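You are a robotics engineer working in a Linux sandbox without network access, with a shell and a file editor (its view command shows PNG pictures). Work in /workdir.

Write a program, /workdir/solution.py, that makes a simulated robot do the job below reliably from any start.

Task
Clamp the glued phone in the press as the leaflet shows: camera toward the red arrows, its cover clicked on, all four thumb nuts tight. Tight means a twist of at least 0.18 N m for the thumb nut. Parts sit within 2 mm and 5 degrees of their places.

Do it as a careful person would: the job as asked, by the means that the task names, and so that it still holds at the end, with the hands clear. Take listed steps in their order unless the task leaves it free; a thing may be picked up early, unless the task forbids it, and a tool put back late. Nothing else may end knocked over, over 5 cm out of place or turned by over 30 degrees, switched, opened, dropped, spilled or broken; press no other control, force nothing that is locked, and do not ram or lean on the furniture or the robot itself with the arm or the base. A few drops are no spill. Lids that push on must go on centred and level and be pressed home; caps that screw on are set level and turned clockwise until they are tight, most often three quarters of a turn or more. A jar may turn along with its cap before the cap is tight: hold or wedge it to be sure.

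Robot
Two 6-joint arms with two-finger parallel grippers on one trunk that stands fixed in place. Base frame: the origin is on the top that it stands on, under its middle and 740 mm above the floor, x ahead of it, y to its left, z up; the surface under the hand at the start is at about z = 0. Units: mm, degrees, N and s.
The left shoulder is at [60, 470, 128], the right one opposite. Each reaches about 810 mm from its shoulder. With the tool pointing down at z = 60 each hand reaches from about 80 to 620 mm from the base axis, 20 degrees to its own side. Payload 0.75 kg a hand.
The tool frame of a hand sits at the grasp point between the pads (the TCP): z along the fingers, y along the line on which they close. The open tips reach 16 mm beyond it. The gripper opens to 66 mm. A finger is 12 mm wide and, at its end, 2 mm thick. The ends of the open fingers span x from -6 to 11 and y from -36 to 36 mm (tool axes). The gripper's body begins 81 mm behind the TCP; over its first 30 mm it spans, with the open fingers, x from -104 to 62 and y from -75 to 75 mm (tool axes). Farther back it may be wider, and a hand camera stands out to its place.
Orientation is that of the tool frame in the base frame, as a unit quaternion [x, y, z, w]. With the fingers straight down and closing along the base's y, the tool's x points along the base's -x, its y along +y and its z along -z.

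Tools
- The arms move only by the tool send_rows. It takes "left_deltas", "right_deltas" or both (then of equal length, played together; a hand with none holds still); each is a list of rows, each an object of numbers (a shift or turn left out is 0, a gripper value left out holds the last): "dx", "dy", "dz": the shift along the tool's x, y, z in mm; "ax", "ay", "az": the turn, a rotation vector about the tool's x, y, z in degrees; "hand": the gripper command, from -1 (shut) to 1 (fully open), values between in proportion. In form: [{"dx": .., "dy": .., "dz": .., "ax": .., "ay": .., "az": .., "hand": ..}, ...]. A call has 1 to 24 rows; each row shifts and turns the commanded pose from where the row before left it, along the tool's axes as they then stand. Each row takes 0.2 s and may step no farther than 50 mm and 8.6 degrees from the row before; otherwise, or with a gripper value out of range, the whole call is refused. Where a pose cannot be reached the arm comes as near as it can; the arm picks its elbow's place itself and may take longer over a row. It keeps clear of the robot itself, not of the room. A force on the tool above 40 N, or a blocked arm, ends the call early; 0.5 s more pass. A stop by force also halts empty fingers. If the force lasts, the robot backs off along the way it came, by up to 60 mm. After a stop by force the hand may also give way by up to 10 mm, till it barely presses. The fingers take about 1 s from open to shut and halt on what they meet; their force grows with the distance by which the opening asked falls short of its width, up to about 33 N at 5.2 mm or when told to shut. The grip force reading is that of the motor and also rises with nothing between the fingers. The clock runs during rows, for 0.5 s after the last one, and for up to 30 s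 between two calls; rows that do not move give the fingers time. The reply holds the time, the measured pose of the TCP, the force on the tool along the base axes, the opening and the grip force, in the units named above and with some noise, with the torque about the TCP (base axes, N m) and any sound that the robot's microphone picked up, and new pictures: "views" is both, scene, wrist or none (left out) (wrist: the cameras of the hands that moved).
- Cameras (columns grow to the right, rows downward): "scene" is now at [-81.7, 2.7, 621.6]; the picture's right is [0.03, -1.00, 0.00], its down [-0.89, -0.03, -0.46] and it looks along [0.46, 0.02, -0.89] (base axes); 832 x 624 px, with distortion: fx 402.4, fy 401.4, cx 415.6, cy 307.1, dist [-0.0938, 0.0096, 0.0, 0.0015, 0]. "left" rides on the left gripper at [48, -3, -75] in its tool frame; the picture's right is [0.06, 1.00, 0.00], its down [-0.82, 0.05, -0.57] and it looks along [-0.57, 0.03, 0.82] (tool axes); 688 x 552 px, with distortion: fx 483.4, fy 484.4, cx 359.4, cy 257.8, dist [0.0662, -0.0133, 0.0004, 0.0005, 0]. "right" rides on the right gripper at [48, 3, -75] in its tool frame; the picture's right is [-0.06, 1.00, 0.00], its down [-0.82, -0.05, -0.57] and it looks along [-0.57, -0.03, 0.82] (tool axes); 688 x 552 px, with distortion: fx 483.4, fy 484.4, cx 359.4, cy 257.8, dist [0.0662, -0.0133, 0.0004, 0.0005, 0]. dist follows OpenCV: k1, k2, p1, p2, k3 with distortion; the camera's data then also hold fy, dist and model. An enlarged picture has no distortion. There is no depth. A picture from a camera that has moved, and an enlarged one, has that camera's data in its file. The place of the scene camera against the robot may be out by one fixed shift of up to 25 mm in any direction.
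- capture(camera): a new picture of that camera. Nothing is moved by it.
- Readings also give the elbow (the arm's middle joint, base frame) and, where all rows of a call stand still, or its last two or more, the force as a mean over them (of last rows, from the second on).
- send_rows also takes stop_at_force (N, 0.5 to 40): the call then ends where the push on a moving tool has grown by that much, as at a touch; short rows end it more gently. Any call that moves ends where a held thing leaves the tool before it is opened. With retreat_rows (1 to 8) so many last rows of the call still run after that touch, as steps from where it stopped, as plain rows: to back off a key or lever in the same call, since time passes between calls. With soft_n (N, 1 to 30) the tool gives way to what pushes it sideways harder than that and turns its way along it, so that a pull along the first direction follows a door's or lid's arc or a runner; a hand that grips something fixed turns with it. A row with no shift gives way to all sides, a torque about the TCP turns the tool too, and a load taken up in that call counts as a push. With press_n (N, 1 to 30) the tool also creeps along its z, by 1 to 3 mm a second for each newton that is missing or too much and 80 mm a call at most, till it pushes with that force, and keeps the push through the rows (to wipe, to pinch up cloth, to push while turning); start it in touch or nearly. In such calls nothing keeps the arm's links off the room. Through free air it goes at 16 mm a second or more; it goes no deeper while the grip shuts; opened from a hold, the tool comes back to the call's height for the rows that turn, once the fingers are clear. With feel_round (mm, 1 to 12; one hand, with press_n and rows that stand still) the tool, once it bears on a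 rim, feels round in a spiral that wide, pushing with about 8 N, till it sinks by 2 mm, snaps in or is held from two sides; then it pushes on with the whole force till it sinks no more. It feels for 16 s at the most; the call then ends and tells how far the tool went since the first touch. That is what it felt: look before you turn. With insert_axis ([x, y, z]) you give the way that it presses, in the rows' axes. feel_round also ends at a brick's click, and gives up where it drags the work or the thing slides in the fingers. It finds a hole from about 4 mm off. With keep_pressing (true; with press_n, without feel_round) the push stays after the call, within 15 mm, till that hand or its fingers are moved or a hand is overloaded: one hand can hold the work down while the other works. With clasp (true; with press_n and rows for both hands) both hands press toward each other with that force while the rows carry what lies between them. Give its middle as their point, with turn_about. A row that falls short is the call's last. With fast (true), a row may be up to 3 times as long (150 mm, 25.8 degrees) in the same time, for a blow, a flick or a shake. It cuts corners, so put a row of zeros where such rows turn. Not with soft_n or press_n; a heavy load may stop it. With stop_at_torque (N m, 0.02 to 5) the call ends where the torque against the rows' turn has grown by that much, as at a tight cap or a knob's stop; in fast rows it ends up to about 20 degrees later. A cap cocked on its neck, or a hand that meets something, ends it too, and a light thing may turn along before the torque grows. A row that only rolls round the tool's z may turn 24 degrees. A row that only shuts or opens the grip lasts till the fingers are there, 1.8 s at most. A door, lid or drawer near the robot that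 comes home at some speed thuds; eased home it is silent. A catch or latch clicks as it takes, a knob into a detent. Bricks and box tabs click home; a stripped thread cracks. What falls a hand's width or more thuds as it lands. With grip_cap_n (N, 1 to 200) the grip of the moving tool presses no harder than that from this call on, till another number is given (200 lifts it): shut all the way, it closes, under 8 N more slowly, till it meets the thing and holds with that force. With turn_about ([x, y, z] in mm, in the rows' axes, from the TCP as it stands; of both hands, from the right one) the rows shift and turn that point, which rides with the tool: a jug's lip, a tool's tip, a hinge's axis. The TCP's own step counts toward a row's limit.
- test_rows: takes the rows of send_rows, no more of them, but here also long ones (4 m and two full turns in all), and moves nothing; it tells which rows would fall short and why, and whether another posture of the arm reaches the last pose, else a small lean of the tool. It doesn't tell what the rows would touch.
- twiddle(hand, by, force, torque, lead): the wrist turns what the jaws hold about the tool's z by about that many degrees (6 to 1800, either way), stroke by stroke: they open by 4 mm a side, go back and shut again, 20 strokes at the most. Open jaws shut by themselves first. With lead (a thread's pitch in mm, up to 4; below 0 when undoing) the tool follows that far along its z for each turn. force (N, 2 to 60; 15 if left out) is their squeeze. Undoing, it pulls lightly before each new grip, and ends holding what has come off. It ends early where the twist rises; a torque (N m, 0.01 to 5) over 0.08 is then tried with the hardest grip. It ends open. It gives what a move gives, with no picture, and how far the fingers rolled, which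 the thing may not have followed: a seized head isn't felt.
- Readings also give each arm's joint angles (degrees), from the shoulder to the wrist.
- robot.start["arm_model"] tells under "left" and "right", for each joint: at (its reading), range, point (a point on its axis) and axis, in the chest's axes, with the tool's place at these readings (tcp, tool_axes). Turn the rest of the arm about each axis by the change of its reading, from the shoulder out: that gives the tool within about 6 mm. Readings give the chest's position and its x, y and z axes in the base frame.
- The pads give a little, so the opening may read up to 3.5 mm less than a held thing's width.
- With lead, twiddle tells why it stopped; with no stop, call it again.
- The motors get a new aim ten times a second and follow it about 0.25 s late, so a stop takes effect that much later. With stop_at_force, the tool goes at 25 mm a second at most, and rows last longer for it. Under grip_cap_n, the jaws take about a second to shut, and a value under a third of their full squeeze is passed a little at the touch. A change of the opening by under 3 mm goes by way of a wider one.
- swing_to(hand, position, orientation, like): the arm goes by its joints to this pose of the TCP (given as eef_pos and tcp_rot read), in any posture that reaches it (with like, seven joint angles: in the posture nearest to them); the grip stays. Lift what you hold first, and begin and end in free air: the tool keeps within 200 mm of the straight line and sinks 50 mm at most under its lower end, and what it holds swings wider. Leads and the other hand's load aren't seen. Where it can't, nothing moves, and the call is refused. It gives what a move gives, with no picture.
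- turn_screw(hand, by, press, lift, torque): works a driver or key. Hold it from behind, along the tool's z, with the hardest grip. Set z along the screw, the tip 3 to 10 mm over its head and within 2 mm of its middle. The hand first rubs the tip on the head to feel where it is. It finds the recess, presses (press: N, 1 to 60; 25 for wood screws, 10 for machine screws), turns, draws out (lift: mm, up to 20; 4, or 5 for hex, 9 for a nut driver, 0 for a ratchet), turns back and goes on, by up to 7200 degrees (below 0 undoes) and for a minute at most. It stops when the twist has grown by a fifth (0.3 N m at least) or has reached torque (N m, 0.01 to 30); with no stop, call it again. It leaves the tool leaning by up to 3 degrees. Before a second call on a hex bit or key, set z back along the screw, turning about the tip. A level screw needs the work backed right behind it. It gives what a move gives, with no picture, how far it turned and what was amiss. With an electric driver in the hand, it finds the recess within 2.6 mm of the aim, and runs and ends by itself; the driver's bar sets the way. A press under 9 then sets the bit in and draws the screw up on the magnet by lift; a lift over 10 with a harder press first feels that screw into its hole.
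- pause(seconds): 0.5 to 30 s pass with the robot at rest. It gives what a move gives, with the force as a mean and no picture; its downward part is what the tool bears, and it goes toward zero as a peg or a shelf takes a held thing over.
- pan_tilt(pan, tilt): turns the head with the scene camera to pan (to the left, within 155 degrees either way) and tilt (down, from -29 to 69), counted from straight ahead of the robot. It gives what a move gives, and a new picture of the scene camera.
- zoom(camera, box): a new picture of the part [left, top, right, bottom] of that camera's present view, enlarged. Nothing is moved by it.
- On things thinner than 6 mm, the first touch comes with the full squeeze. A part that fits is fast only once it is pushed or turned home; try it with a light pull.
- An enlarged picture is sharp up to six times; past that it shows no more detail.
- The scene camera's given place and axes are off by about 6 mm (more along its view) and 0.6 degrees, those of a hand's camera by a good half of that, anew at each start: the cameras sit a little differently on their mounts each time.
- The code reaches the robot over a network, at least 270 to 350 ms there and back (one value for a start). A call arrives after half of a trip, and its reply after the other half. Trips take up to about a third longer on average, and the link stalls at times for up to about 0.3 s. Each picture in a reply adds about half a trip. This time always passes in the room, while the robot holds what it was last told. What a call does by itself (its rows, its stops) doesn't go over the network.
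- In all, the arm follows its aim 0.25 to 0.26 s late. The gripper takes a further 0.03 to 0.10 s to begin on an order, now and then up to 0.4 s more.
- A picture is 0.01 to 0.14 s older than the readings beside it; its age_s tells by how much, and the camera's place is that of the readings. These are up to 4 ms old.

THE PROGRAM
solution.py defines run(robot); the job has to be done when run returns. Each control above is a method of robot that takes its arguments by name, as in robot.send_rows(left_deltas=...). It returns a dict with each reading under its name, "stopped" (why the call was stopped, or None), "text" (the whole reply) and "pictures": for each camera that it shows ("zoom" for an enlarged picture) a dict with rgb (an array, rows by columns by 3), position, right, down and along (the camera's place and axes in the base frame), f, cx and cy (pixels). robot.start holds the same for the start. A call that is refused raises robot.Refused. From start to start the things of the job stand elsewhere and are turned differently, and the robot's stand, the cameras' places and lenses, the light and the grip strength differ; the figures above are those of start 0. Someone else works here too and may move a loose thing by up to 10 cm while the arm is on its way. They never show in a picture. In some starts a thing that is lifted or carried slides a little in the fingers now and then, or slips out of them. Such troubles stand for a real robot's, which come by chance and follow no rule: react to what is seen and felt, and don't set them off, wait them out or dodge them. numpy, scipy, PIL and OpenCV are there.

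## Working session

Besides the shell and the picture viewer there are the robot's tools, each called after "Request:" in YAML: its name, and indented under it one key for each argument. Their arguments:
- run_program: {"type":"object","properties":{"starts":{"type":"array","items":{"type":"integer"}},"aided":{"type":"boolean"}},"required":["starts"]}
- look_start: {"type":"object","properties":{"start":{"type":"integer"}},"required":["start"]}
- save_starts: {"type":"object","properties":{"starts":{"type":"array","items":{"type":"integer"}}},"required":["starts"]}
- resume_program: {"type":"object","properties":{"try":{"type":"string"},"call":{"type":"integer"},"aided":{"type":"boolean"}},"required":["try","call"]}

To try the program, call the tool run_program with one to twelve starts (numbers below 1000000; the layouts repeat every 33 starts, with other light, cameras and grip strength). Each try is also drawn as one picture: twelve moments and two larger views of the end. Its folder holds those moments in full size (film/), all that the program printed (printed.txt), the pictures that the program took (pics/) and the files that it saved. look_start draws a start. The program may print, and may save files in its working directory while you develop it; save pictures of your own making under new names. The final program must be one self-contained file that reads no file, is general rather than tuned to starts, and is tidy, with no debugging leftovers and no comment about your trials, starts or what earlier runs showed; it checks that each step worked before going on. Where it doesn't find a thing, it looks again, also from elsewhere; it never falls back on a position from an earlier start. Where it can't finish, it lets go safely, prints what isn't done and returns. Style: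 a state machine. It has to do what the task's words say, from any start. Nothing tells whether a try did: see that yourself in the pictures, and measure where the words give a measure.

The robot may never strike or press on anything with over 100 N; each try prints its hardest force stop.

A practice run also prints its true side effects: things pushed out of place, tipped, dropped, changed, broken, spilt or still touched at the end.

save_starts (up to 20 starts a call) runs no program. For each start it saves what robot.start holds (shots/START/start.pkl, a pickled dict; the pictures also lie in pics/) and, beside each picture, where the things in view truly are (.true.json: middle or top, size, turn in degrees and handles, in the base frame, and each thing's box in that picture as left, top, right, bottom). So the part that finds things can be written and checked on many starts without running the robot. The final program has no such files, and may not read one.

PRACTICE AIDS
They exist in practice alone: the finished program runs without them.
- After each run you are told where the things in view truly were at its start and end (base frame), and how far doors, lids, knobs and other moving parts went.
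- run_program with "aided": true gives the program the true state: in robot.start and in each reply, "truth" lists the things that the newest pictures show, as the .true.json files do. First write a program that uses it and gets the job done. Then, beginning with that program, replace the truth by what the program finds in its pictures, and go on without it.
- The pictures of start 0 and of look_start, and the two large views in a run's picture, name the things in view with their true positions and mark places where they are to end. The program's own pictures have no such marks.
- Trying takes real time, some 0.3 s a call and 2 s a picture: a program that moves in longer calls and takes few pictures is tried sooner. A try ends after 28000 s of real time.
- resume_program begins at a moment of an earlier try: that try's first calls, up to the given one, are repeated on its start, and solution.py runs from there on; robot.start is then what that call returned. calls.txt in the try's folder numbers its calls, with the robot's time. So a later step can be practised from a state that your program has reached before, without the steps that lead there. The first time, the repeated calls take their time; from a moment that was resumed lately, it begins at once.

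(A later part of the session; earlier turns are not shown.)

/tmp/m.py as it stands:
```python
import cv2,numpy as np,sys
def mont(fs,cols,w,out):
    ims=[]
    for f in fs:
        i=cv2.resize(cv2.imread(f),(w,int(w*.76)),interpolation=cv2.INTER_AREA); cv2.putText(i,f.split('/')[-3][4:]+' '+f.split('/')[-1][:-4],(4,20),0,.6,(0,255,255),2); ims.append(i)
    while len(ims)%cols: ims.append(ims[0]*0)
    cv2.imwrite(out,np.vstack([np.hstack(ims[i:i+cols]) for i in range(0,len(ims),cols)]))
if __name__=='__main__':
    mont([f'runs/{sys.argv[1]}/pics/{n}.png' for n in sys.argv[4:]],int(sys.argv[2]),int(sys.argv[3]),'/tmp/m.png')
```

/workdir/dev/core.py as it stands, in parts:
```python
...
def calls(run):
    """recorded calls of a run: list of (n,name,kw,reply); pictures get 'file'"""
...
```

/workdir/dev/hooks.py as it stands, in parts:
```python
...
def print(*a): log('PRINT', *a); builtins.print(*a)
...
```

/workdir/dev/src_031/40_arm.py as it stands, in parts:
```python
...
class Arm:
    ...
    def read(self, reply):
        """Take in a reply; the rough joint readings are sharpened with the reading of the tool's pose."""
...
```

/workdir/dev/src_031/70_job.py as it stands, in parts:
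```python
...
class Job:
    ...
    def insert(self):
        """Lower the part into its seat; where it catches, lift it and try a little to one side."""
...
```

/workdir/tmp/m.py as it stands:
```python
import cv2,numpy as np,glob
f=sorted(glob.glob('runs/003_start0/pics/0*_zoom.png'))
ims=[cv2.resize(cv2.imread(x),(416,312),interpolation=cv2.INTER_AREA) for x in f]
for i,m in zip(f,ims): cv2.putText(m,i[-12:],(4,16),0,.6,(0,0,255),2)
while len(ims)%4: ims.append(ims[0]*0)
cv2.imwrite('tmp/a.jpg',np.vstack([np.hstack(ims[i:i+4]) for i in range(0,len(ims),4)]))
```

View /tmp/m.png

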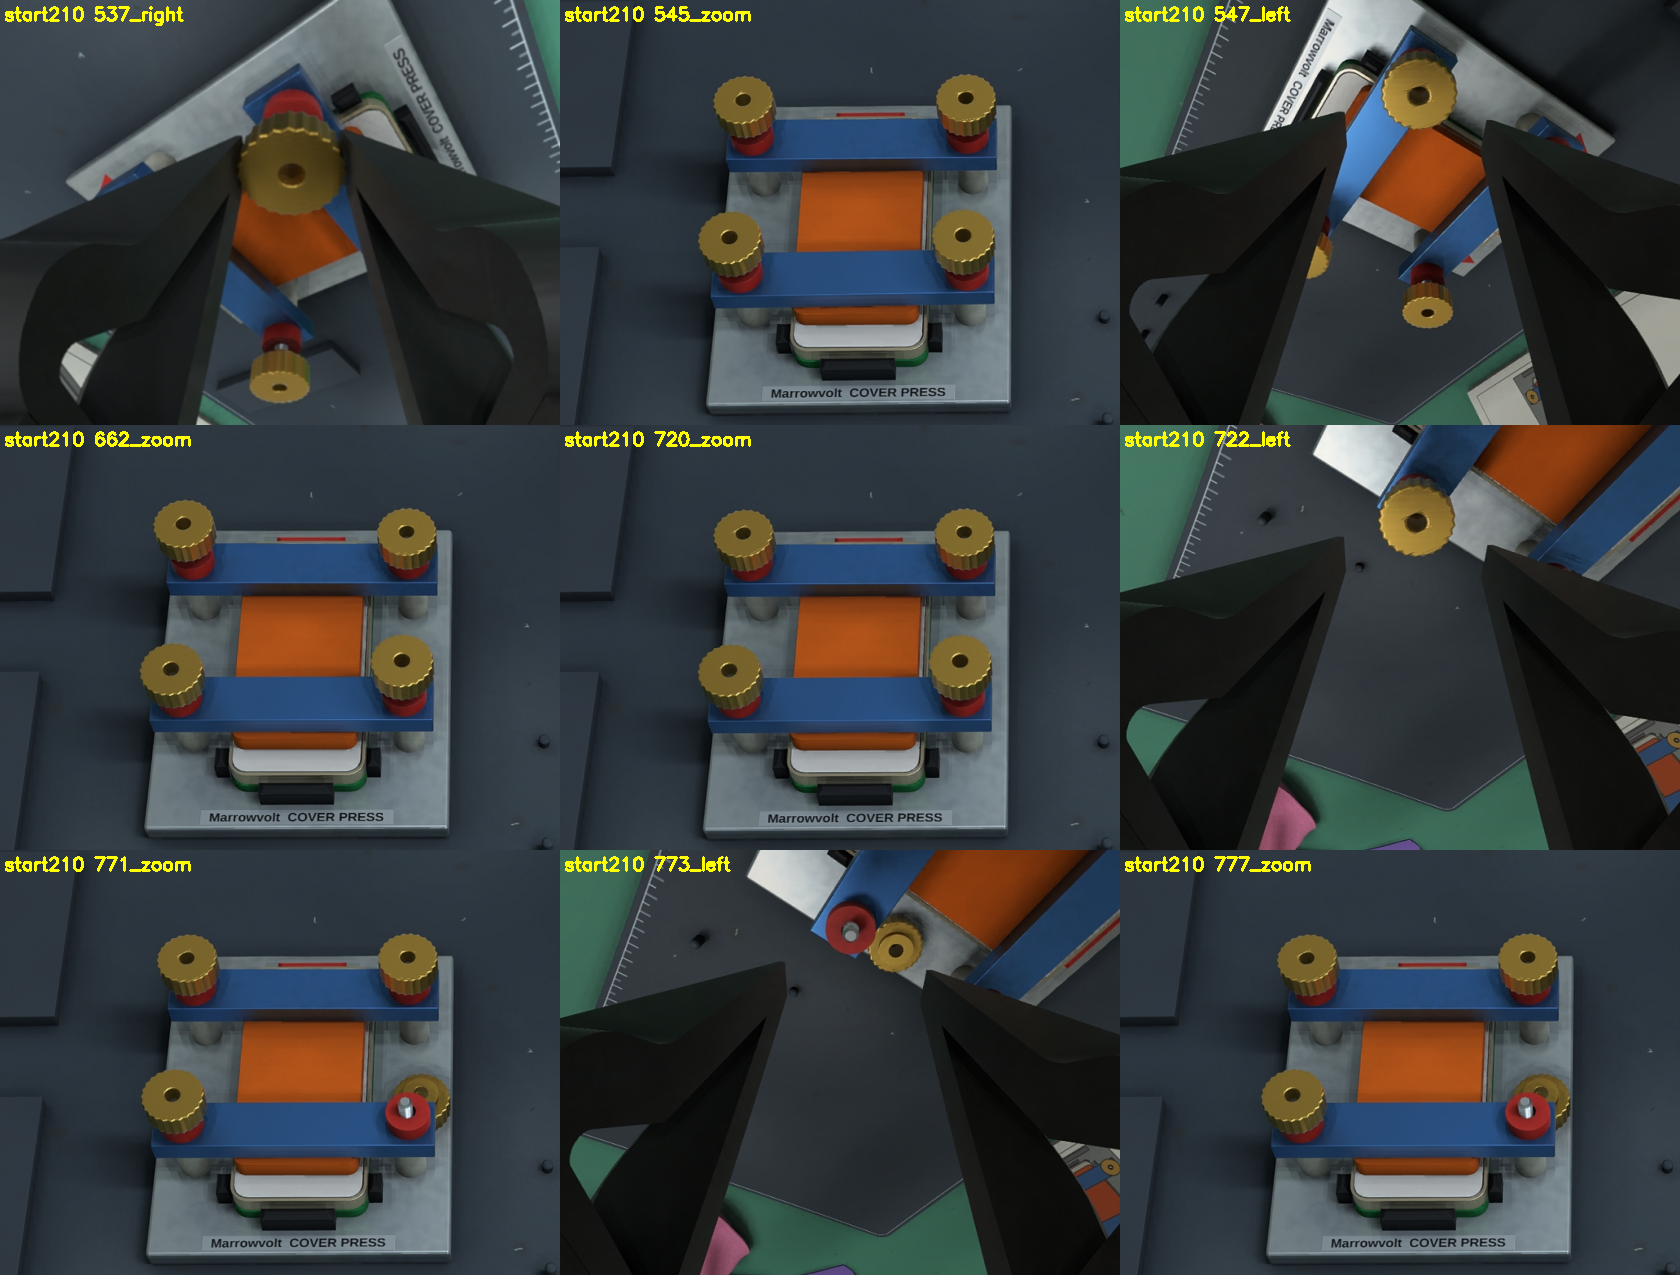

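```bash
cd /workdir && python3 - <<'E'
import glob,os,sys
sys.path.insert(0,'/tmp')
from m import mont
fs=[]
for s in [136]+list(range(200,211)):
    z=sorted(glob.glob(f'runs/031_start{s}/pics/*_zoom.png'),key=lambda p:int(os.path.basename(p).split('_')[0]))
    fs.append(z[-1] if s!=210 else 'runs/031_start210/pics/777_zoom.png')
    print(s,open(f'runs/031_start{s}/calls.txt').read().split('\n')[-2],'|',open(f'runs/031_start{s}/printed.txt').read().replace('\n',' / ')[:420])
mont(fs,4,470,'/tmp/m.png')
E
```

```text
136 747 1626.1 s zoom | Setback in fetch: the ring does not lie as it was seen. / Done: the phone is clamped and all four nuts are tight. / 
200 683 1499.2 s zoom | Setback in fetch: the bar does not lie as it was seen. / Done: the phone is clamped and all four nuts are tight. / 
201 803 1675.5 s zoom | Setback in insert: the right arm stopped: stopped in row 9 (right hand): the held thing left the tool; the commanded pose is now the measured one. / Done: the phone is clamped and all four nuts are tight. / 
202 808 1642.8 s zoom | Setback in insert: the left arm stopped: stopped in row 9 (left hand): the held thing left the tool; the commanded pose is now the measured one. / Setback in insert: the left arm stopped: stopped in row 8 (left hand): the held thing left the tool; the commanded pose is now the measured one. / Done: the phone is clamped and all four nuts are tight. / 
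203 789 1570.2 s zoom | Setback in fetch: the sleeve does not lie as it was seen. / Done: the phone is clamped and all four nuts are tight. / 
204 684 1453.9 s zoom | Setback in fetch: the sleeve does not lie as it was seen. / Setback in fetch: the right arm stopped: a row was out of reach. / Done: the phone is clamped and all four nuts are tight. / 
205 666 1382.8 s zoom | Done: the phone is clamped and all four nuts are tight. / 
206 761 1547.4 s zoom | Setback in insert: the left arm stopped: stopped in row 15 (left hand): the held thing left the tool; the commanded pose is now the measured one. / Done: the phone is clamped and all four nuts are tight. / 
207 716 1481.5 s zoom | Setback in fetch: the ring does not lie as it was seen. / Setback in insert: the right arm stopped: stopped in row 7 (right hand): the held thing left the tool; the commanded pose is now the measured one. / Done: the phone is clamped and all four nuts are tight. / 
208 796 1679.3 s zoom | Setback in fetch: the sleeve does not lie as it was seen. / Setback in insert: the right arm stopped: stopped in row 10 (right hand): the held thing left the tool; the commanded pose is now the measured one. / Done: the phone is clamped and all four nuts are tight. / 
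209 675 1489.8 s zoom | Done: the phone is clamped and all four nuts are tight. / 
210 1449 2901.8 s send_rows | Setback in run_down: the nut does not come down. / Setback in run_down: the nut does not sit in its place. / Setback in search: no nut that can be taken is to be seen. / Setback in search: no nut that can be taken is to be seen. / Setback in search: no nut that can be taken is to be seen. / Setback in search: no nut that can be taken is to be seen. / Setback in search: no nut that can be taken is to be seen. / Setbac
```

View /tmp/m.png

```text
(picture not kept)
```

```bash
cd /workdir && cat dev/src/60_plan.py; cat dev/cases.py
```

```text
# ---------------------------------------------------------------------------
# Planning: which arm takes a part, how, and where it puts it
# ---------------------------------------------------------------------------

TRAVEL_HEIGHT = 125.0
LOOK_BACK = 45.0
BETWEEN_ARMS = np.array([170.0, 0.0])
# How far into the ground the fingertips are sent to pinch up the cover where it lies flat.
PINCH = 4.0
LEANS = (0, 12, -12, 24, -24, 35, -35, 40, 45, -45)


def raised(pose):
    """The tool's pose, lifted till the fingers and the rest of the hand pass over the press."""
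    return shift(z=max(0.0, TRAVEL_HEIGHT - min(pose[2, 3], carry(pose, HAND)[:, 2].min() + 30))) @ pose


def open_width(kind):
    return min(kind.width + 11, FULL_OPENING)


def grasp_of(kind, yaw, lean, short=0.0):
    """The tool's pose in a part's frame. With a lean of 90 or more it holds a part that has fallen over."""
    height = kind.grip - kind.top + 5 * abs(np.sin(np.radians(lean))) * (kind is not SLEEVE)
    height, deeper = (0, 4.5) if abs(lean) >= 90 else (height, 0)
    tips = turn(z=yaw) @ shift(-kind.off_centre, 0, height) @ turn(y=lean) @ DOWN @ shift(z=deeper - short)
    return tips @ shift(*-TIP)


def grasp_yaws(kind):
    return range(0, 360, 15 if kind.round else 180)


def seating_leans(kind):
    """How the hand may lean while it puts a part into the press."""
    return [lean for lean in LEANS if abs(lean) <= (35 if kind is BAR else 12)]


def roll_of(arm, tool):
    """How far the hand is turned from the way in which its arm points."""
    toward = tool[:2, 3] - arm.shoulder[:2]
    return abs(wrapped(heading(tool @ DOWN) - np.degrees(np.arctan2(toward[1], toward[0]))))


@dataclass
class Move:
    """An arm takes a part from `source` to `target`, which is a seat's pose or a free spot.

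    The grasp has this yaw and lean on the part. A `captive` part is held by the press and must not be lifted.
    """

    arm: Arm
    kind: Kind
    source: np.ndarray
    target: np.ndarray
    grasp: np.ndarray
    yaw: float
    lean: float = 0.0
    cost: float = 0.0
    seat: Seat = None
    captive: bool = False


class Room:
    """How much room the hand has round a part at one pose, where it lies or where it is to go."""

    def __init__(self, bench, kind, pose, lying_there):
        self.bench, self.kind, self.pose, self.lying_there = bench, kind, pose, lying_there
        heights = bench.obstacles(carry(pose, kind.corners) if lying_there else None).astype(np.float32)
        self.firm = widened(np.maximum(bench.fixed, bench.tall), 2)
        self.near, self.wide = widened(heights, 2), widened(heights, 8)
        self.fingers = finger_points(open_width(kind))
        self.known = {}

    def rate(self, arm, yaw, lean):
        """The cost of a grasp, its yaw, and how far it has to stay short of its depth; None if there is no room."""
        bench, kind = self.bench, self.kind
        tool = shift(z=0 if self.lying_there else kind.drop) @ self.pose @ grasp_of(kind, yaw, lean)
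        if tool[2, 2] > (-0.64 if self.lying_there or kind.round else -0.1):
            return None
        fingers, hand = carry(tool, self.fingers), carry(tool, HAND)
        sunk = (self.firm[cells_of(fingers)] - fingers[:, 2]).max()
        short = max(0.0, sunk + 0.5 - PINCH * (kind is COVER and self.lying_there))
        if short > 0.6 * (kind.height - kind.grip) or (hand[:, 2] - self.wide[cells_of(hand)]).min() < 4:
            return None
        stretch = np.linalg.norm(carry(raised(tool), WRIST) - arm.shoulder)
        cost = short + 0.004 * roll_of(arm, tool) + 0.02 * tilt(tool) + 0.02 * max(0.0, stretch - 540)
        cost += 3 * sum((np.abs(difference(tool, failed)) < [6] * 3 + [20] * 3).all() for failed in bench.failures)
        for heights, weight in ((self.near, 0.3), (self.wide, 0.04)):
            cost += weight * max(0.0, (heights[cells_of(fingers)] - fingers[:, 2] - short).max())
        if not self.lying_there:
            # The hand's camera should face the press, and that end of the phone which bears its token.
            cost += 0.015 * np.clip(carry(inverse(tool), bench.press[:3, 3])[0] + 30, 0, 90)
            cost += 5 * (kind is PHONE and yaw != 0)
        return cost, yaw, short

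    def reachable(self, arm, grasp):
        tool = self.pose @ grasp
        above = raised(tool @ shift(z=-LOOK_BACK * self.lying_there))
        return all(arm.workable(arm.angles_for(pose)) for pose in (above, raised(tool), tool))

    def allows(self, move):
        return self.rate(move.arm, move.yaw, move.lean) is not None and self.reachable(move.arm, move.grasp)

    def stances(self, arm, lean):
        """The best workable grasp with this lean as (cost, yaw, short); both of them if the part's ends differ."""
        if (arm, lean) not in self.known:
            rated = sorted(filter(None, (self.rate(arm, yaw, lean) for yaw in grasp_yaws(self.kind))))
            workable = ((cost, yaw, short) for cost, yaw, short in rated
                        if self.reachable(arm, grasp_of(self.kind, yaw, lean, short)))
            self.known[arm, lean] = list(islice(workable, 2 if self.kind.token else 1))
        return self.known[arm, lean]


def best_move(arms, start, end, leans):
    """The cheapest way to take a part from one room to another in one go; None if there is none."""
    best, kind = None, start.kind
    for lean, arm in product(leans, arms):
        if best is not None and best.cost < 0.1 * abs(lean):
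            break
        for cost, yaw, short in start.stances(arm, lean):
            for more, end_yaw, end_short in end.stances(arm, lean):
                total = cost + more + 0.06 * abs(lean)
                if (yaw == end_yaw or not kind.token) and (best is None or total < best.cost):
                    grasp = grasp_of(kind, yaw, lean, max(short, end_short))
                    best = Move(arm, kind, start.pose, end.pose @ turn(z=end_yaw - yaw), grasp, yaw, lean, total)
    return best


def free_spots(bench, kind, source, near):
    """Poses at which a part can be put down on clear, level ground, the nearest first.

    One that lies upside down at the source may be turned over where it is.
    """
    own = carry(source, kind.corners)
    left_free = shadow(bench.overview.eye, own, 6) & (source[2, 2] < 0)
    taken = (bench.obstacles(own) > bench.ground) | (bench.ground > MAT_TOP) | ~(bench.plain | left_free)
    steps = cv2.morphologyEx(bench.ground, cv2.MORPH_GRADIENT, np.ones((3, 3))) > 0
    room, level = (cv2.distanceTransform((~mask).astype(np.uint8), cv2.DIST_L2, 5) * CELL for mask in (taken, steps))
    spots = []
    for yaw in [0] if kind.round else range(0, 180, 30):
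        spine = carry(turn(z=yaw), np.linspace(-1, 1, 7)[:, None] * [(kind.length - kind.width) / 2, 0, 0])[:, :2]
        middles = MAP_POINTS[::5, ::5].reshape(-1, 2)
        cells = cells_of(middles[:, None] + spine)
        spare = np.minimum(room[cells].min(1) - 16, level[cells].min(1) - 8) - kind.width / 2
        costs = np.linalg.norm(middles - near, axis=1) - 4 * np.minimum(spare, 12)
        spots += [(cost, yaw, middle) for cost, middle in zip(costs[spare > 0], middles[spare > 0])]
    given = []
    for _, yaw, middle in sorted(spots, key=lambda spot: spot[0]):
        if all(yaw != other_yaw or np.linalg.norm(middle - other) > 30 for other_yaw, other in given):
            given.append((yaw, middle))
            yield shift(*middle, bench.ground[cells_of(middle)] + kind.top) @ turn(z=yaw)


def plan(bench, pose, seat):
    """The next move that brings the part at this pose to the seat, or to a spot from which it can get there."""
    kind, arms = seat.kind, bench.rig.arms
    on_side = kind.round and tilt(pose) > 60
    start = Room(bench, kind, pose, True)
    end = Room(bench, kind, bench.press @ seat.pose, False)
    if pose[2, 2] > 0 and (tilt(pose) < 5 or not kind.round):
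        move = best_move(arms, start, end, seating_leans(kind))
        if move is not None and (move.cost < 7 or not kind.round):
            move.seat = seat
            return move
    starts = [start, Room(bench, kind, pose @ turn(x=180), True)] if on_side and kind is not NUT else [start]
    spots = list(islice(free_spots(bench, kind, pose, BETWEEN_ARMS), 48))
    for spot in spots:
        moves = list(filter(None, (best_move(arms, way, Room(bench, kind, spot, False), LEANS) for way in starts)))
        if moves and best_move(arms, Room(bench, kind, spot, True), end, seating_leans(kind)) is not None:
            return min(moves, key=lambda move: move.cost)
    if on_side:
        return lay_on_side(bench, start, spots)
    if pose[2, 2] < 0:
        tip_over = lay_on_side if kind.round else lean_on_end
        return tip_over(bench, start, spots) or shunt(bench, start, spots, tip_over)
    return None


def lay_on_side(bench, start, spots):
    """A move that lays a fallen round part on its side, where a leaning hand can take it to stand it up."""
    kind, arms = start.kind, bench.rig.arms
    for spot, bearing in product(spots, (90, -90, 45, -45, 135, -135, 0, 180)):
        laid = shift(z=kind.width / 2 - kind.top) @ spot @ turn(z=bearing) @ turn(y=90)
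        move = best_move(arms, start, Room(bench, kind, laid, False), (90, -90, 134, -140))
        if move is not None:
            onward = best_move(arms, Room(bench, kind, laid, True), Room(bench, kind, spot, False), LEANS[-3:])
            if onward is not None and onward.cost < 10:
                return move
    return None


def lean_on_end(bench, start, spots):
    """A move that stands an upended flat part on its end, so far over that it settles right side up when let go."""
    kind, foot = start.kind, shift(start.kind.length / 2, 0, -start.kind.top)
    for spot, yaw in product(spots, (0, 180)):
        leaning = spot @ turn(z=yaw) @ foot @ turn(y=76) @ inverse(foot)
        move = best_move(bench.rig.arms, start, Room(bench, kind, leaning, False), (156, -156))
        if move is not None:
            return move
    return None


def shunt(bench, start, spots, tip_over):
    """A move that takes an upended part, just as it lies, to a spot where there is room to tip it over."""
    kind, arms = start.kind, bench.rig.arms
    for spot in spots:
        upended = spot @ turn(y=180)
        move = best_move(arms, start, Room(bench, kind, upended, False), [180])
        if move is not None and tip_over(bench, Room(bench, kind, upended, True), spots) is not None:
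            return move
    return None


def way_back(bench, move):
    """Where the held part can be put down again: where it lay, or a free spot if that was on the press."""
    if np.linalg.norm((move.source - bench.press)[:2, 3]) < 110:
        for spot in islice(free_spots(bench, move.kind, move.source, move.source[:2, 3]), 12):
            for _, yaw, _ in Room(bench, move.kind, spot, False).stances(move.arm, move.lean):
                return spot @ turn(z=yaw - move.yaw)
    return move.source


def move_in_place(bench, seat):
    """A move by which the nearest arm takes hold of a seated part."""
    kind, source, target = seat.kind, bench.press @ bench.seated[seat], bench.press @ seat.pose
    arm = bench.rig.nearest_arm(target[:3, 3])
    yaw = min(grasp_yaws(kind), key=lambda yaw: roll_of(arm, target @ grasp_of(kind, yaw, 0)))
    return Move(arm, kind, source, target, grasp_of(kind, yaw, 0), yaw, seat=seat, captive=True)
# cases.py RUN... : replay a run with its own program and keep the inputs of its wrist/scene fits
import sys,pickle,os
core=open('/workdir/dev/core.py').read()
for run in sys.argv[1:]:
    G={}; exec(core,G)
    src=open(f'/workdir/runs/{run}/solution.py' if os.path.exists(f'/workdir/runs/{run}/solution.py') else f'/workdir/dev/sol/{run[:3]}.py').read()
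    exec(src[:src.index('# ======== dev only')],G)
    out=[]; R=G['Replay']('/workdir/runs/'+run); Job=G['Job']; np=G['np']
    name=lambda k: next(n for n,v in G.items() if v is k)
    def keep(what,job,view,**more):
        e=R.C[R.i-1][3]; p=list(e['pictures'].values())[0]
        arm=job.move.arm; b=job.bench
        out.append(dict(what=what,run=run,n=R.n,pic=p,pose=view.pose.copy(),kind=name(job.move.kind),side=arm.side,mount=arm.mount,tool=arm.tool,opening=arm.opening,held=job.held,grasp=job.move.grasp,target=job.move.target,source=job.move.source,press=b.press,seated=[(name(s.kind),p) for s,p in b.seated.items()],truth=e.get('truth'),**more))
    f=Job.look_in_hand
    def g(s,view): keep('hand',s,view); return f(s,view)
    Job.look_in_hand=g
    try:
        job=Job(R); job.run(job.calibrate)
    except G['End']: pass
    os.makedirs('/workdir/cases',exist_ok=True); pickle.dump(out,open(f'/workdir/cases/{run}.pkl','wb')); print(run,len(out))
```

```bash
cd /workdir && cat dev/src/55_bench.py
```

```text
# ---------------------------------------------------------------------------
# The bench: what lies where, as the scene camera sees it
# ---------------------------------------------------------------------------

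CELL = 2.0
MAP_CORNER = np.array([-120.0, -620.0])
MAP_CELLS = (390, 620)
MAP_POINTS = np.moveaxis(np.indices(MAP_CELLS), 0, -1) * CELL + MAP_CORNER
SURVEY_HEIGHT = 10.0
CLUTTER_HEIGHT = 28.0
WORKSPACE = (MAP_POINTS[..., 0] > -20) & (np.abs(MAP_POINTS[..., 1]) < 500)
GLARE = 245


def cells_of(points):
    cells = np.round((np.asarray(points)[..., :2] - MAP_CORNER) / CELL).astype(int)
    cells = np.clip(cells, 0, np.array(MAP_CELLS) - 1)
    return cells[..., 0], cells[..., 1]


def widened(image, by):
    size = 2 * int(round(by / CELL)) + 1
    return cv2.dilate(image, cv2.getStructuringElement(cv2.MORPH_ELLIPSE, (size, size)))


def despeckled(mask):
    return cv2.morphologyEx(mask.astype(np.uint8), cv2.MORPH_OPEN, np.ones((3, 3)))


def footprint(points, margin=0):
    """The cells of the map that lie under these points' hull."""
    mask = np.zeros(MAP_CELLS, np.uint8)
    corners = np.round((np.asarray(points)[:, 1::-1] - MAP_CORNER[::-1]) / CELL * 16).astype(np.int32)
    cv2.fillConvexPoly(mask, cv2.convexHull(corners), 1, shift=4)
    return widened(mask, margin) > 0


def top_view(view, height):
    """The picture as a map of the level at this height; black where it shows nothing."""
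    pixels = view.pixels(np.dstack([MAP_POINTS, np.full(MAP_CELLS, float(height))]))
    return view.sample(pixels) * view.inside(pixels)[..., None]


def shadow(eye, points, margin):
    """The cells that these points' hull covers in a survey from this eye."""
    return footprint(eye + (points - eye) * ((SURVEY_HEIGHT - eye[2]) / (points[:, 2:] - eye[2])), margin)


def hsv_of(rgb):
    return np.moveaxis(cv2.cvtColor(np.atleast_3d(rgb).reshape(-1, 1, 3), cv2.COLOR_RGB2HSV).reshape(rgb.shape), -1, 0)


class Overview:
    """A picture of a camera as a map of colours. The table's own brightness tells pale from dark."""

    def __init__(self, camera):
        self.camera, self.view = camera, camera.look()
        self.eye = self.view.eye
        self.rgb = cv2.GaussianBlur(top_view(self.view, SURVEY_HEIGHT), (0, 0), 0.6)
        self.hsv = hue, saturation, value = hsv_of(self.rgb)
        self.table = (np.abs(hue - 156) < 14) & (saturation > 0.22) & (saturation < 0.56)
        self.brightness = np.median(value[self.table]) if self.table.any() else 100.0

    def like(self, kind, hsv=None):
        """Where the map, or these other colours of the same camera, are of this kind's colour. Brass may glare."""
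        hue, saturation, value = self.hsv if hsv is None else hsv
        own, play, least, most = kind.colour
        alike = (np.abs(wrapped(hue - own)) <= play) & (saturation >= least) & (saturation <= most)
        glaring = (value > GLARE) & (saturation < least) & (kind is NUT)
        return alike & (value > (0.85 if kind.pale else 0.3) * self.brightness) | glaring

    def coloured(self, view, kind, pose, blockers=()):
        """Whether a picture of this camera shows a part's own colour where it should."""
        face = kind.corners * ([0.987, 0.973, 0] if kind is PHONE else [0.8, 0.8, 0]) + [0, 0, kind.top]
        spots = carry(pose, face * [0.6, 0.6, 0] if kind.round and tilt(pose) > 60 else face)
        seen = ~hidden(view, spots, blockers, 0)
        return self.like(kind, hsv_of(view.colours_at(spots)))[seen].sum() >= 0.4 * seen.sum()


def stencil(outline, yaw, radius, hole=None):
    """A filter that gives a map's mean within this outline, less its hole, turned by yaw."""
    half, fine = int(radius / CELL) + 1, 4
    image = np.zeros(((2 * half + 1) * fine,) * 2, np.float32)
    for points, value in [(part, 1) for part in outline] + ([] if hole is None else [(hole, 0)]):
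        cells = (carry(turn(z=yaw), points)[:, 1::-1] / CELL + half + 0.5) * fine - 0.5
        cv2.fillConvexPoly(image, cv2.convexHull(cells.round().astype(np.int32)), value)
    image = cv2.resize(image, (2 * half + 1,) * 2, interpolation=cv2.INTER_AREA)
    return image / image.sum()


def find_press(view):
    """The press's rough pose in a scene picture: a pale plate on a dark mat, its red marks ahead."""
    top = top_view(view, PLATE_TOP)
    pale = np.log(top.min(-1) + 20)
    pale = np.minimum(pale, np.percentile(pale, 90))
    red = np.clip(top @ RED / (top.max(-1) + 20), 0, 0.4).astype(np.float32)
    plate, marks = PRESS[0].points, [body.points for body in PRESS if body.tint is RED]
    best, pose = -np.inf, None
    for yaw in range(0, 360, 10):
        inner, outer = stencil([plate], yaw, 124), stencil([box(-93, 93, -79, 79, 0, 0)], yaw, 124, plate)
        score = cv2.filter2D(pale, -1, inner - outer) + 2 * cv2.filter2D(red, -1, stencil(marks, yaw, 124) - inner)
        if score.max() > best:
            best = score.max()
            pose = shift(*MAP_POINTS[np.unravel_index(np.argmax(score), MAP_CELLS)], PLATE_TOP) @ turn(z=yaw)
    return pose


def levelled(pose):
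    return shift(*pose[:3, 3]) @ turn(z=heading(pose))


def attitudes(kind, yaw, uneven):
    """The ways in which a part may lie, the likeliest first: how it is turned and how high it is raised."""
    ways = [(turn(z=yaw), raised) for raised in sorted({kind.riser, 0}, reverse=True)]
    if kind.round:
        for slope, count in [(22, 6), (45, 6)] * uneven + [(90, 9)]:
            ways += [(turn(z=bearing) @ turn(y=slope), 0)
                     for bearing in np.arange(count) * (180 if slope == 90 else 360) / count]
    elif uneven:
        slopes = (10, 0), (0, 6), (25, 0), (0, 16), (42, 0), (0, 28), (15, 10), (15, -10)
        ways += [(turn(z=yaw) @ turn(sense * x, sense * y), 0) for x, y in slopes for sense in (1, -1)]
    return ways


def right_way_round(view, kind, pose, blockers):
    """The pose, or its twin of the same outline, whichever shows the part's token or the nut's hub and hole."""
    if kind is NUT:
        ways, spread = (pose, pose @ shift(z=HUB[1]) @ turn(y=180)), [0.2, 0.2, 0.2, 0, 0, 0]
        own, other = (fit(view, kind.details, way, spread, [(kind.shape[:1], way), *blockers], slack=0.5)[1]
                      for way in ways)
        return ways[other > own + 0.15]
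    return pose @ turn(z=180) if kind.token and token_contrast(view, kind, pose) < 0 else pose


def token_spots(kind, pose):
    """Points on a part's token, and on the same place at its other end."""
    return [carry(pose @ turn(z=yaw), circle(2.5, 0) + kind.token[0]) for yaw in (0, 180)]


def token_contrast(view, kind, pose):
    own, other = (view.colours_at(spots).mean() for spots in token_spots(kind, pose))
    return kind.token[1] * (own - other) / (own + other + 1)


def lacks_token(view, kind, pose, blockers):
    """Whether both ends of a part are in plain view, and neither shows its token."""
    if kind.token is None or hidden(view, np.vstack(token_spots(kind, pose)), blockers, 0).any():
        return False
    return abs(token_contrast(view, kind, pose)) < 0.15


def tidied(kind, pose):
    """The pose, with the top up unless that matters, and set level if it nearly is; a round part's x runs downhill."""
    if pose[2, 2] < 0 and kind is not NUT and not kind.token:
        pose = pose @ turn(y=180)
    slope = np.degrees(np.arccos(np.clip(pose[2, 2], -1, 1)))
    if tilt(pose) < (2.5 if kind.round else 0.8):
        return levelled(pose) @ turn(y=180 * (slope > 90))
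    if kind.round:
        return shift(*pose[:3, 3]) @ turn(z=np.degrees(np.arctan2(pose[1, 2], pose[0, 2]))) @ turn(y=slope)
    return pose


class Bench:
    """The press with what is seated in it, the loose parts, and the heights of all that a hand could meet."""

    def __init__(self, rig, press):
        self.rig, self.press = rig, press
        self.seated, self.risers, self.failures = {}, {}, []
        self.undisturbed = None
        guess = press @ shift(24, 0, MAT_TOP - PLATE_TOP)
        self.mat = fit(rig.look(), MAT, guess, [20, 20, 0, 0, 0, 2], search=40, slack=5)[0]
        self.survey()

    def contents(self, press=None):
        """The seated parts, as (shape, pose)."""
        press = self.press if press is None else press
        return [(seat.kind.shape, press @ pose) for seat, pose in self.seated.items()]

    def blockers(self, pose):
        """What else could hide a part at this pose."""
        others = [(shape, place) for shape, place in self.contents() if np.linalg.norm((place - pose)[:3, 3]) > 1]
        return [(PRESS, self.press)] + others if np.linalg.norm((pose - self.press)[:2, 3]) < 200 else []

    def on_stud(self, pose):
        return np.linalg.norm(carry(inverse(self.press), pose[:3, 3])[:2] - STUDS, axis=1).min() < 4

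    def note_riser(self, kind, pose):
        """Remember the block, hard to see on the mat, on which a part lies when it is first taken."""
        underside = carry(pose, kind.corners * [1, 1, 0] - [0, 0, kind.top])
        gaps = underside[:, 2] - np.median(self.ground[cells_of(underside)])
        self.risers.setdefault(kind, [underside] if np.abs(gaps - kind.riser).max() < 0.6 * kind.riser else [])

    def survey(self):
        """Map the ground, what is fixed on it and the clutter, from a new picture of the scene camera."""
        self.overview = overview = Overview(self.rig)
        if self.undisturbed is None:
            self.undisturbed = overview.rgb
        _, saturation, value = overview.hsv
        on_mat = footprint(carry(self.mat, MAT[0].points))
        mat = widened(on_mat.astype(np.uint8), 8) & (saturation < 0.42) & (value < 0.9 * overview.brightness)
        self.clutter = despeckled(~overview.table & (mat == 0)) > 0
        self.plain = ~self.clutter

        self.ground = np.where(on_mat, MAT_TOP, 0).astype(np.float32)
        small = sum(self.risers.values(), [carry(self.mat, peg) for peg in PEGS])
        for shape, pose in [(PRESS, self.press)] + self.contents():
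            for body in shape:
                points = carry(pose, body.points)
                self.clutter &= ~shadow(overview.eye, points, 6)
                if body.planes is not None and (body is PRESS[0] or shape is not PRESS):
                    self.ground = np.maximum(self.ground, footprint(points) * np.float32(points[:, 2].max()))
                elif body.planes is not None:
                    small.append(points)
        self.fixed = self.ground
        for points in small:
            self.fixed = np.maximum(self.fixed, footprint(points, 2) * np.float32(points[:, 2].max()))
        self.paper, foot = self.find_leaflet()
        self.tall = self.furniture(foot)
        self.clutter &= self.tall == 0

    def find_leaflet(self):
        """The cells that the leaflet covers in the survey, and the ends of its foot (None if it is not seen)."""
        beyond = carry(inverse(self.mat), np.dstack([MAP_POINTS, np.zeros(MAP_CELLS)]))[..., 0] > 150
        pale, paper = despeckled(self.overview.like(COVER) & beyond), np.zeros(MAP_CELLS, np.uint8)
        cv2.fillPoly(paper, cv2.findContours(pale, cv2.RETR_EXTERNAL, cv2.CHAIN_APPROX_NONE)[0], 1)
        paper = cv2.morphologyEx(paper, cv2.MORPH_OPEN, np.ones((15, 15)))
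        blobs = [cv2.convexHull(blob) for blob in cv2.findContours(paper, cv2.RETR_EXTERNAL, cv2.CHAIN_APPROX_NONE)[0]]
        blobs = [blob for blob in blobs if cv2.contourArea(blob) * CELL ** 2 > 20000]
        if not blobs:
            return np.zeros(MAP_CELLS, bool), None
        corners = cv2.approxPolyDP(max(blobs, key=cv2.contourArea), 3, True)[:, 0, ::-1] * CELL + MAP_CORNER
        sides = zip(corners, np.roll(corners, 1, 0))
        foot = min(sides, key=lambda side: side[0][0] + side[1][0] - abs(side[0][1] - side[1][1]))
        return footprint(corners, 2), sorted(foot, key=lambda end: end[1])

    def furniture(self, foot):
        """The heights of the robot's post and feet, and of the leaflet that stands on this foot."""
        posts = [((0, 0), 55, 45), ((0, 0), 36, 700)]
        posts += [(arm.shoulder[:2], *size) for arm in self.rig.arms for size in ((112, 22), (72, 170))]
        tall = np.max([(np.linalg.norm(MAP_POINTS - middle, axis=-1) < radius) * height
                       for middle, radius, height in posts], 0)
        if foot is not None:
            width = np.linalg.norm(foot[1] - foot[0])
            x, y = (foot[1] - foot[0]) / width
            behind, aside = np.moveaxis((MAP_POINTS - foot[0]) @ [[y, x], [-x, y]], -1, 0)
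            under = (behind > -2) & (aside > -8) & (aside < width + 6)
            tall = np.maximum(tall, under * (5 + np.maximum(behind, 0) / np.tan(np.radians(LEAFLET_LEAN))))
        return tall.astype(np.float32)

    def has_room(self, tool):
        """Whether the open hand at this pose keeps well away from the furniture."""
        points = carry(tool, np.vstack([HAND, finger_points(FULL_OPENING)]))
        return (points[:, 2] > widened(self.tall, 20)[cells_of(points)]).all()

    def obstacles(self, without=None):
        """The heights of all low things, but for the one whose corners are given."""
        clutter = self.clutter if without is None else self.clutter & ~shadow(self.overview.eye, without, 6)
        return np.maximum(np.maximum(self.fixed, self.tall), clutter * (self.ground + CLUTTER_HEIGHT))

    def likeness(self, kind, overview):
        """A map of where a part of this kind may lie: its colour, but for the press's own and the seated parts'."""
        alike, change = overview.like(kind) & (self.tall == 0) & WORKSPACE, 0
        if overview is self.overview:
            alike, change = alike & ~self.paper, np.abs(overview.rgb - self.undisturbed).max(-1)
        doubles = [body.points for body in PRESS if kind.pale or kind is NUT or (kind is RING and body.tint is RED)]
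        for points in doubles:
            alike &= ~shadow(overview.eye, carry(self.press, points), 3) | (change > 0.12 * overview.brightness)
        for seat, pose in self.seated.items():
            if seat.kind is kind:
                alike &= ~shadow(overview.eye, carry(self.press @ pose, kind.corners), 3)
        return alike.astype(np.float32)

    def candidates(self, kind, overview):
        """Rough poses of what looks like a loose part of this kind, the likeliest first."""
        def grown(by):
            length, width = kind.length + 2 * by, kind.width + 2 * by
            return circle(width / 2, 0) if kind.round else oblong(length, width, 1, 0)

        alike, radius = self.likeness(kind, overview), np.hypot(kind.length, kind.width) / 2 + 20
        yaws = [0] if kind.round else range(0, 180, 6)
        scores = []
        for yaw in yaws:
            if kind is PHONE:
                inner, outer = stencil([grown(1)], yaw, radius, grown(-4)), stencil([grown(-7)], yaw, radius)
            else:
                inner, outer = stencil([grown(0)], yaw, radius), stencil([grown(14)], yaw, radius, grown(8))
            scores.append(cv2.filter2D(alike, -1, inner - outer))
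        score, found = np.max(scores, 0), []
        while score.max() > 0.22 and len(found) < 8:
            cell = np.unravel_index(np.argmax(score), MAP_CELLS)
            pose = shift(*MAP_POINTS[cell], SURVEY_HEIGHT) @ turn(z=yaws[np.argmax([each[cell] for each in scores])])
            score[footprint(carry(pose, grown(0.3 * kind.width + 5)))] = 0
            sight = pose[:3, 3] - overview.eye
            line = overview.eye + sight * (np.arange(90.0, -1, -1)[:, None] - overview.eye[2]) / sight[2]
            pose[:3, 3] = line[np.argmax(line[:, 2] <= self.ground[cells_of(line)] + kind.top)]
            found.append(pose)
        return found

    def resting(self, kind, pose, eye, raised=0):
        """The pose, slid along the line of sight till the part rests on the ground."""
        sight = pose[:3, 3] - eye
        for _ in range(2):
            points = carry(pose, np.vstack([kind.corners * [share, share, 1] for share in (1, 0.7, 0.4)]))
            floors = self.ground[cells_of(points)]
            lowest = np.argmin(points[:, 2])
            floor = floors[lowest] if 3 < tilt(pose) < 80 else np.percentile(floors, 60)
            pose = shift(*((floor + raised - points[lowest, 2]) * sight / sight[2])) @ pose
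        return pose

    def examine(self, kind, rough, overview):
        """The exact pose of a loose part near this rough one, from an enlarged picture; None if it is none.

        A phone has to show its token; a cover that shows none lies upside down.
        """
        half = np.array([kind.length, kind.width]) / 2 + (22 if kind.round else 12)
        view = overview.camera.look(carry(rough, box(-half[0], half[0], -half[1], half[1], -10, 20)))
        blockers, corners = self.blockers(rough), carry(rough, kind.corners)
        uneven = bool(np.ptp(self.obstacles(corners)[footprint(corners, 6)]) > 1)
        best, best_share = None, 0.58
        for attitude, raised in attitudes(kind, heading(rough), uneven):
            pose = shift(*rough[:3, 3]) @ attitude
            if pose[:3, 2] @ (view.eye - pose[:3, 3]) < 0:
                pose = pose @ turn(y=180)
            propped = tilt(pose) > 1 or (uneven and not raised)
            turns = [8 * propped, 8 * propped, 8]
            pose = self.resting(kind, pose, view.eye, raised)
            pose = fit(view, kind.shape, pose, [8, 8, 0, *turns], blockers, 9, 3)[0]
            pose = self.resting(kind, right_way_round(view, kind, pose, blockers), view.eye, raised)
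            spread = [4, 4, 5] if propped and not kind.round else [2, 2, 0.5]
            pose, share = fit(view, kind.shape, pose, spread + turns, blockers, slack=1.2)
            share -= 0.002 * tilt(pose)
            if share > best_share + (0.02 if best is None else 0.06) and overview.coloured(view, kind, pose):
                best, best_share = pose, share
            if best_share > 0.8 and not raised:
                break
        blank = best is not None and lacks_token(view, kind, best, blockers)
        if best is None or (blank and kind is PHONE):
            return None
        best = tidied(kind, max(best, self.resting(kind, best, view.eye), key=lambda pose: pose[2, 3]))
        return best @ turn(y=180) if blank else best

    def look_at_press(self, seats):
        """An enlarged picture of the press, by which its pose is kept up to date. These seats may be taken too."""
        for border, search, turns in ((4, 0, []), (40, 35, range(-12, 13, 4)), (110, 105, range(-24, 25, 6))):
            view = self.rig.look(carry(self.press, box(-79 - border, 79 + border, -65 - border, 65 + border, 0, 60)))
            press = self.press
            if search:
                whole = PRESS + [body.moved(pose) for seat, pose in self.seated.items() for body in seat.kind.shape]
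                fits = [fit(view, whole, press @ turn(z=yaw), [30, 30, 0, 0, 0, 4], (), search, 4) for yaw in turns]
                press = max(fits, key=lambda result: result[1])[0]
                view = self.rig.look(carry(press, box(-83, 83, -69, 69, 0, 60)))
            blockers = self.contents(press) + [(seat.kind.shape, press @ seat.pose) for seat in seats]
            press, share = best_fit(view, PRESS, press, [3, 3, 0, 0, 0, 1], blockers, 4)
            if share > 0.5:
                self.press = press
                return view
        raise Setback("the press is not to be seen")

    def locate(self, seat, overview, view, press, blockers=(), search=4):
        """The pose, in the press's frame, of the part at this seat; None if it is not made out.

        The picture shows the press at the given pose. A nut may stand anywhere along its thread.
        """
        kind = seat.kind
        others = [(other.kind.shape, press @ pose) for other, pose in self.seated.items() if other is not seat]
        guess, spread = press @ seat.pose, [2, 2, 0, 0, 0, 2]
        shape, least = (SEATED_PAD, 0.7) if kind is ORANGE_PAD else (kind.shape, 0.6 if kind.round else 0.75)
        if kind is NUT:
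            guess, spread = shift(z=seat.rest / 2) @ guess, [0.3, 0.3, 4, 0, 0, 0]
        pose, share = best_fit(view, shape, guess, spread, [*blockers, (PRESS, press), *others], search)
        if share > least and overview.coloured(view, kind, pose, others):
            return inverse(press) @ pose
        return None

    def inspect(self, seat, overview, view, press, blockers=()):
        """Note, and tell, whether the seat holds its part."""
        self.seated.pop(seat, None)
        pose = self.locate(seat, overview, view, press, blockers)
        if pose is not None:
            miss = np.abs(difference(pose, seat.pose))
            if np.hypot(*miss[:2]) < min(1.7, seat.play + 0.2) and miss[2] < 10 and (seat.kind.round or miss[5] < 3):
                self.seated[seat] = pose
        return seat in self.seated

    def strayed(self, seat, view):
        """Measure a seated part anew in a picture of the scene camera; tells whether it has left its place."""
        pose = self.locate(seat, self.overview, view, self.press, search=10)
        if pose is None:
            return False
        self.seated[seat] = pose
        return self.offset(seat) > seat.play + 0.3 or abs(heading(inverse(seat.pose) @ pose)) > 3

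    def offset(self, seat):
        return np.linalg.norm((self.seated[seat] - seat.pose)[:2, 3])
```

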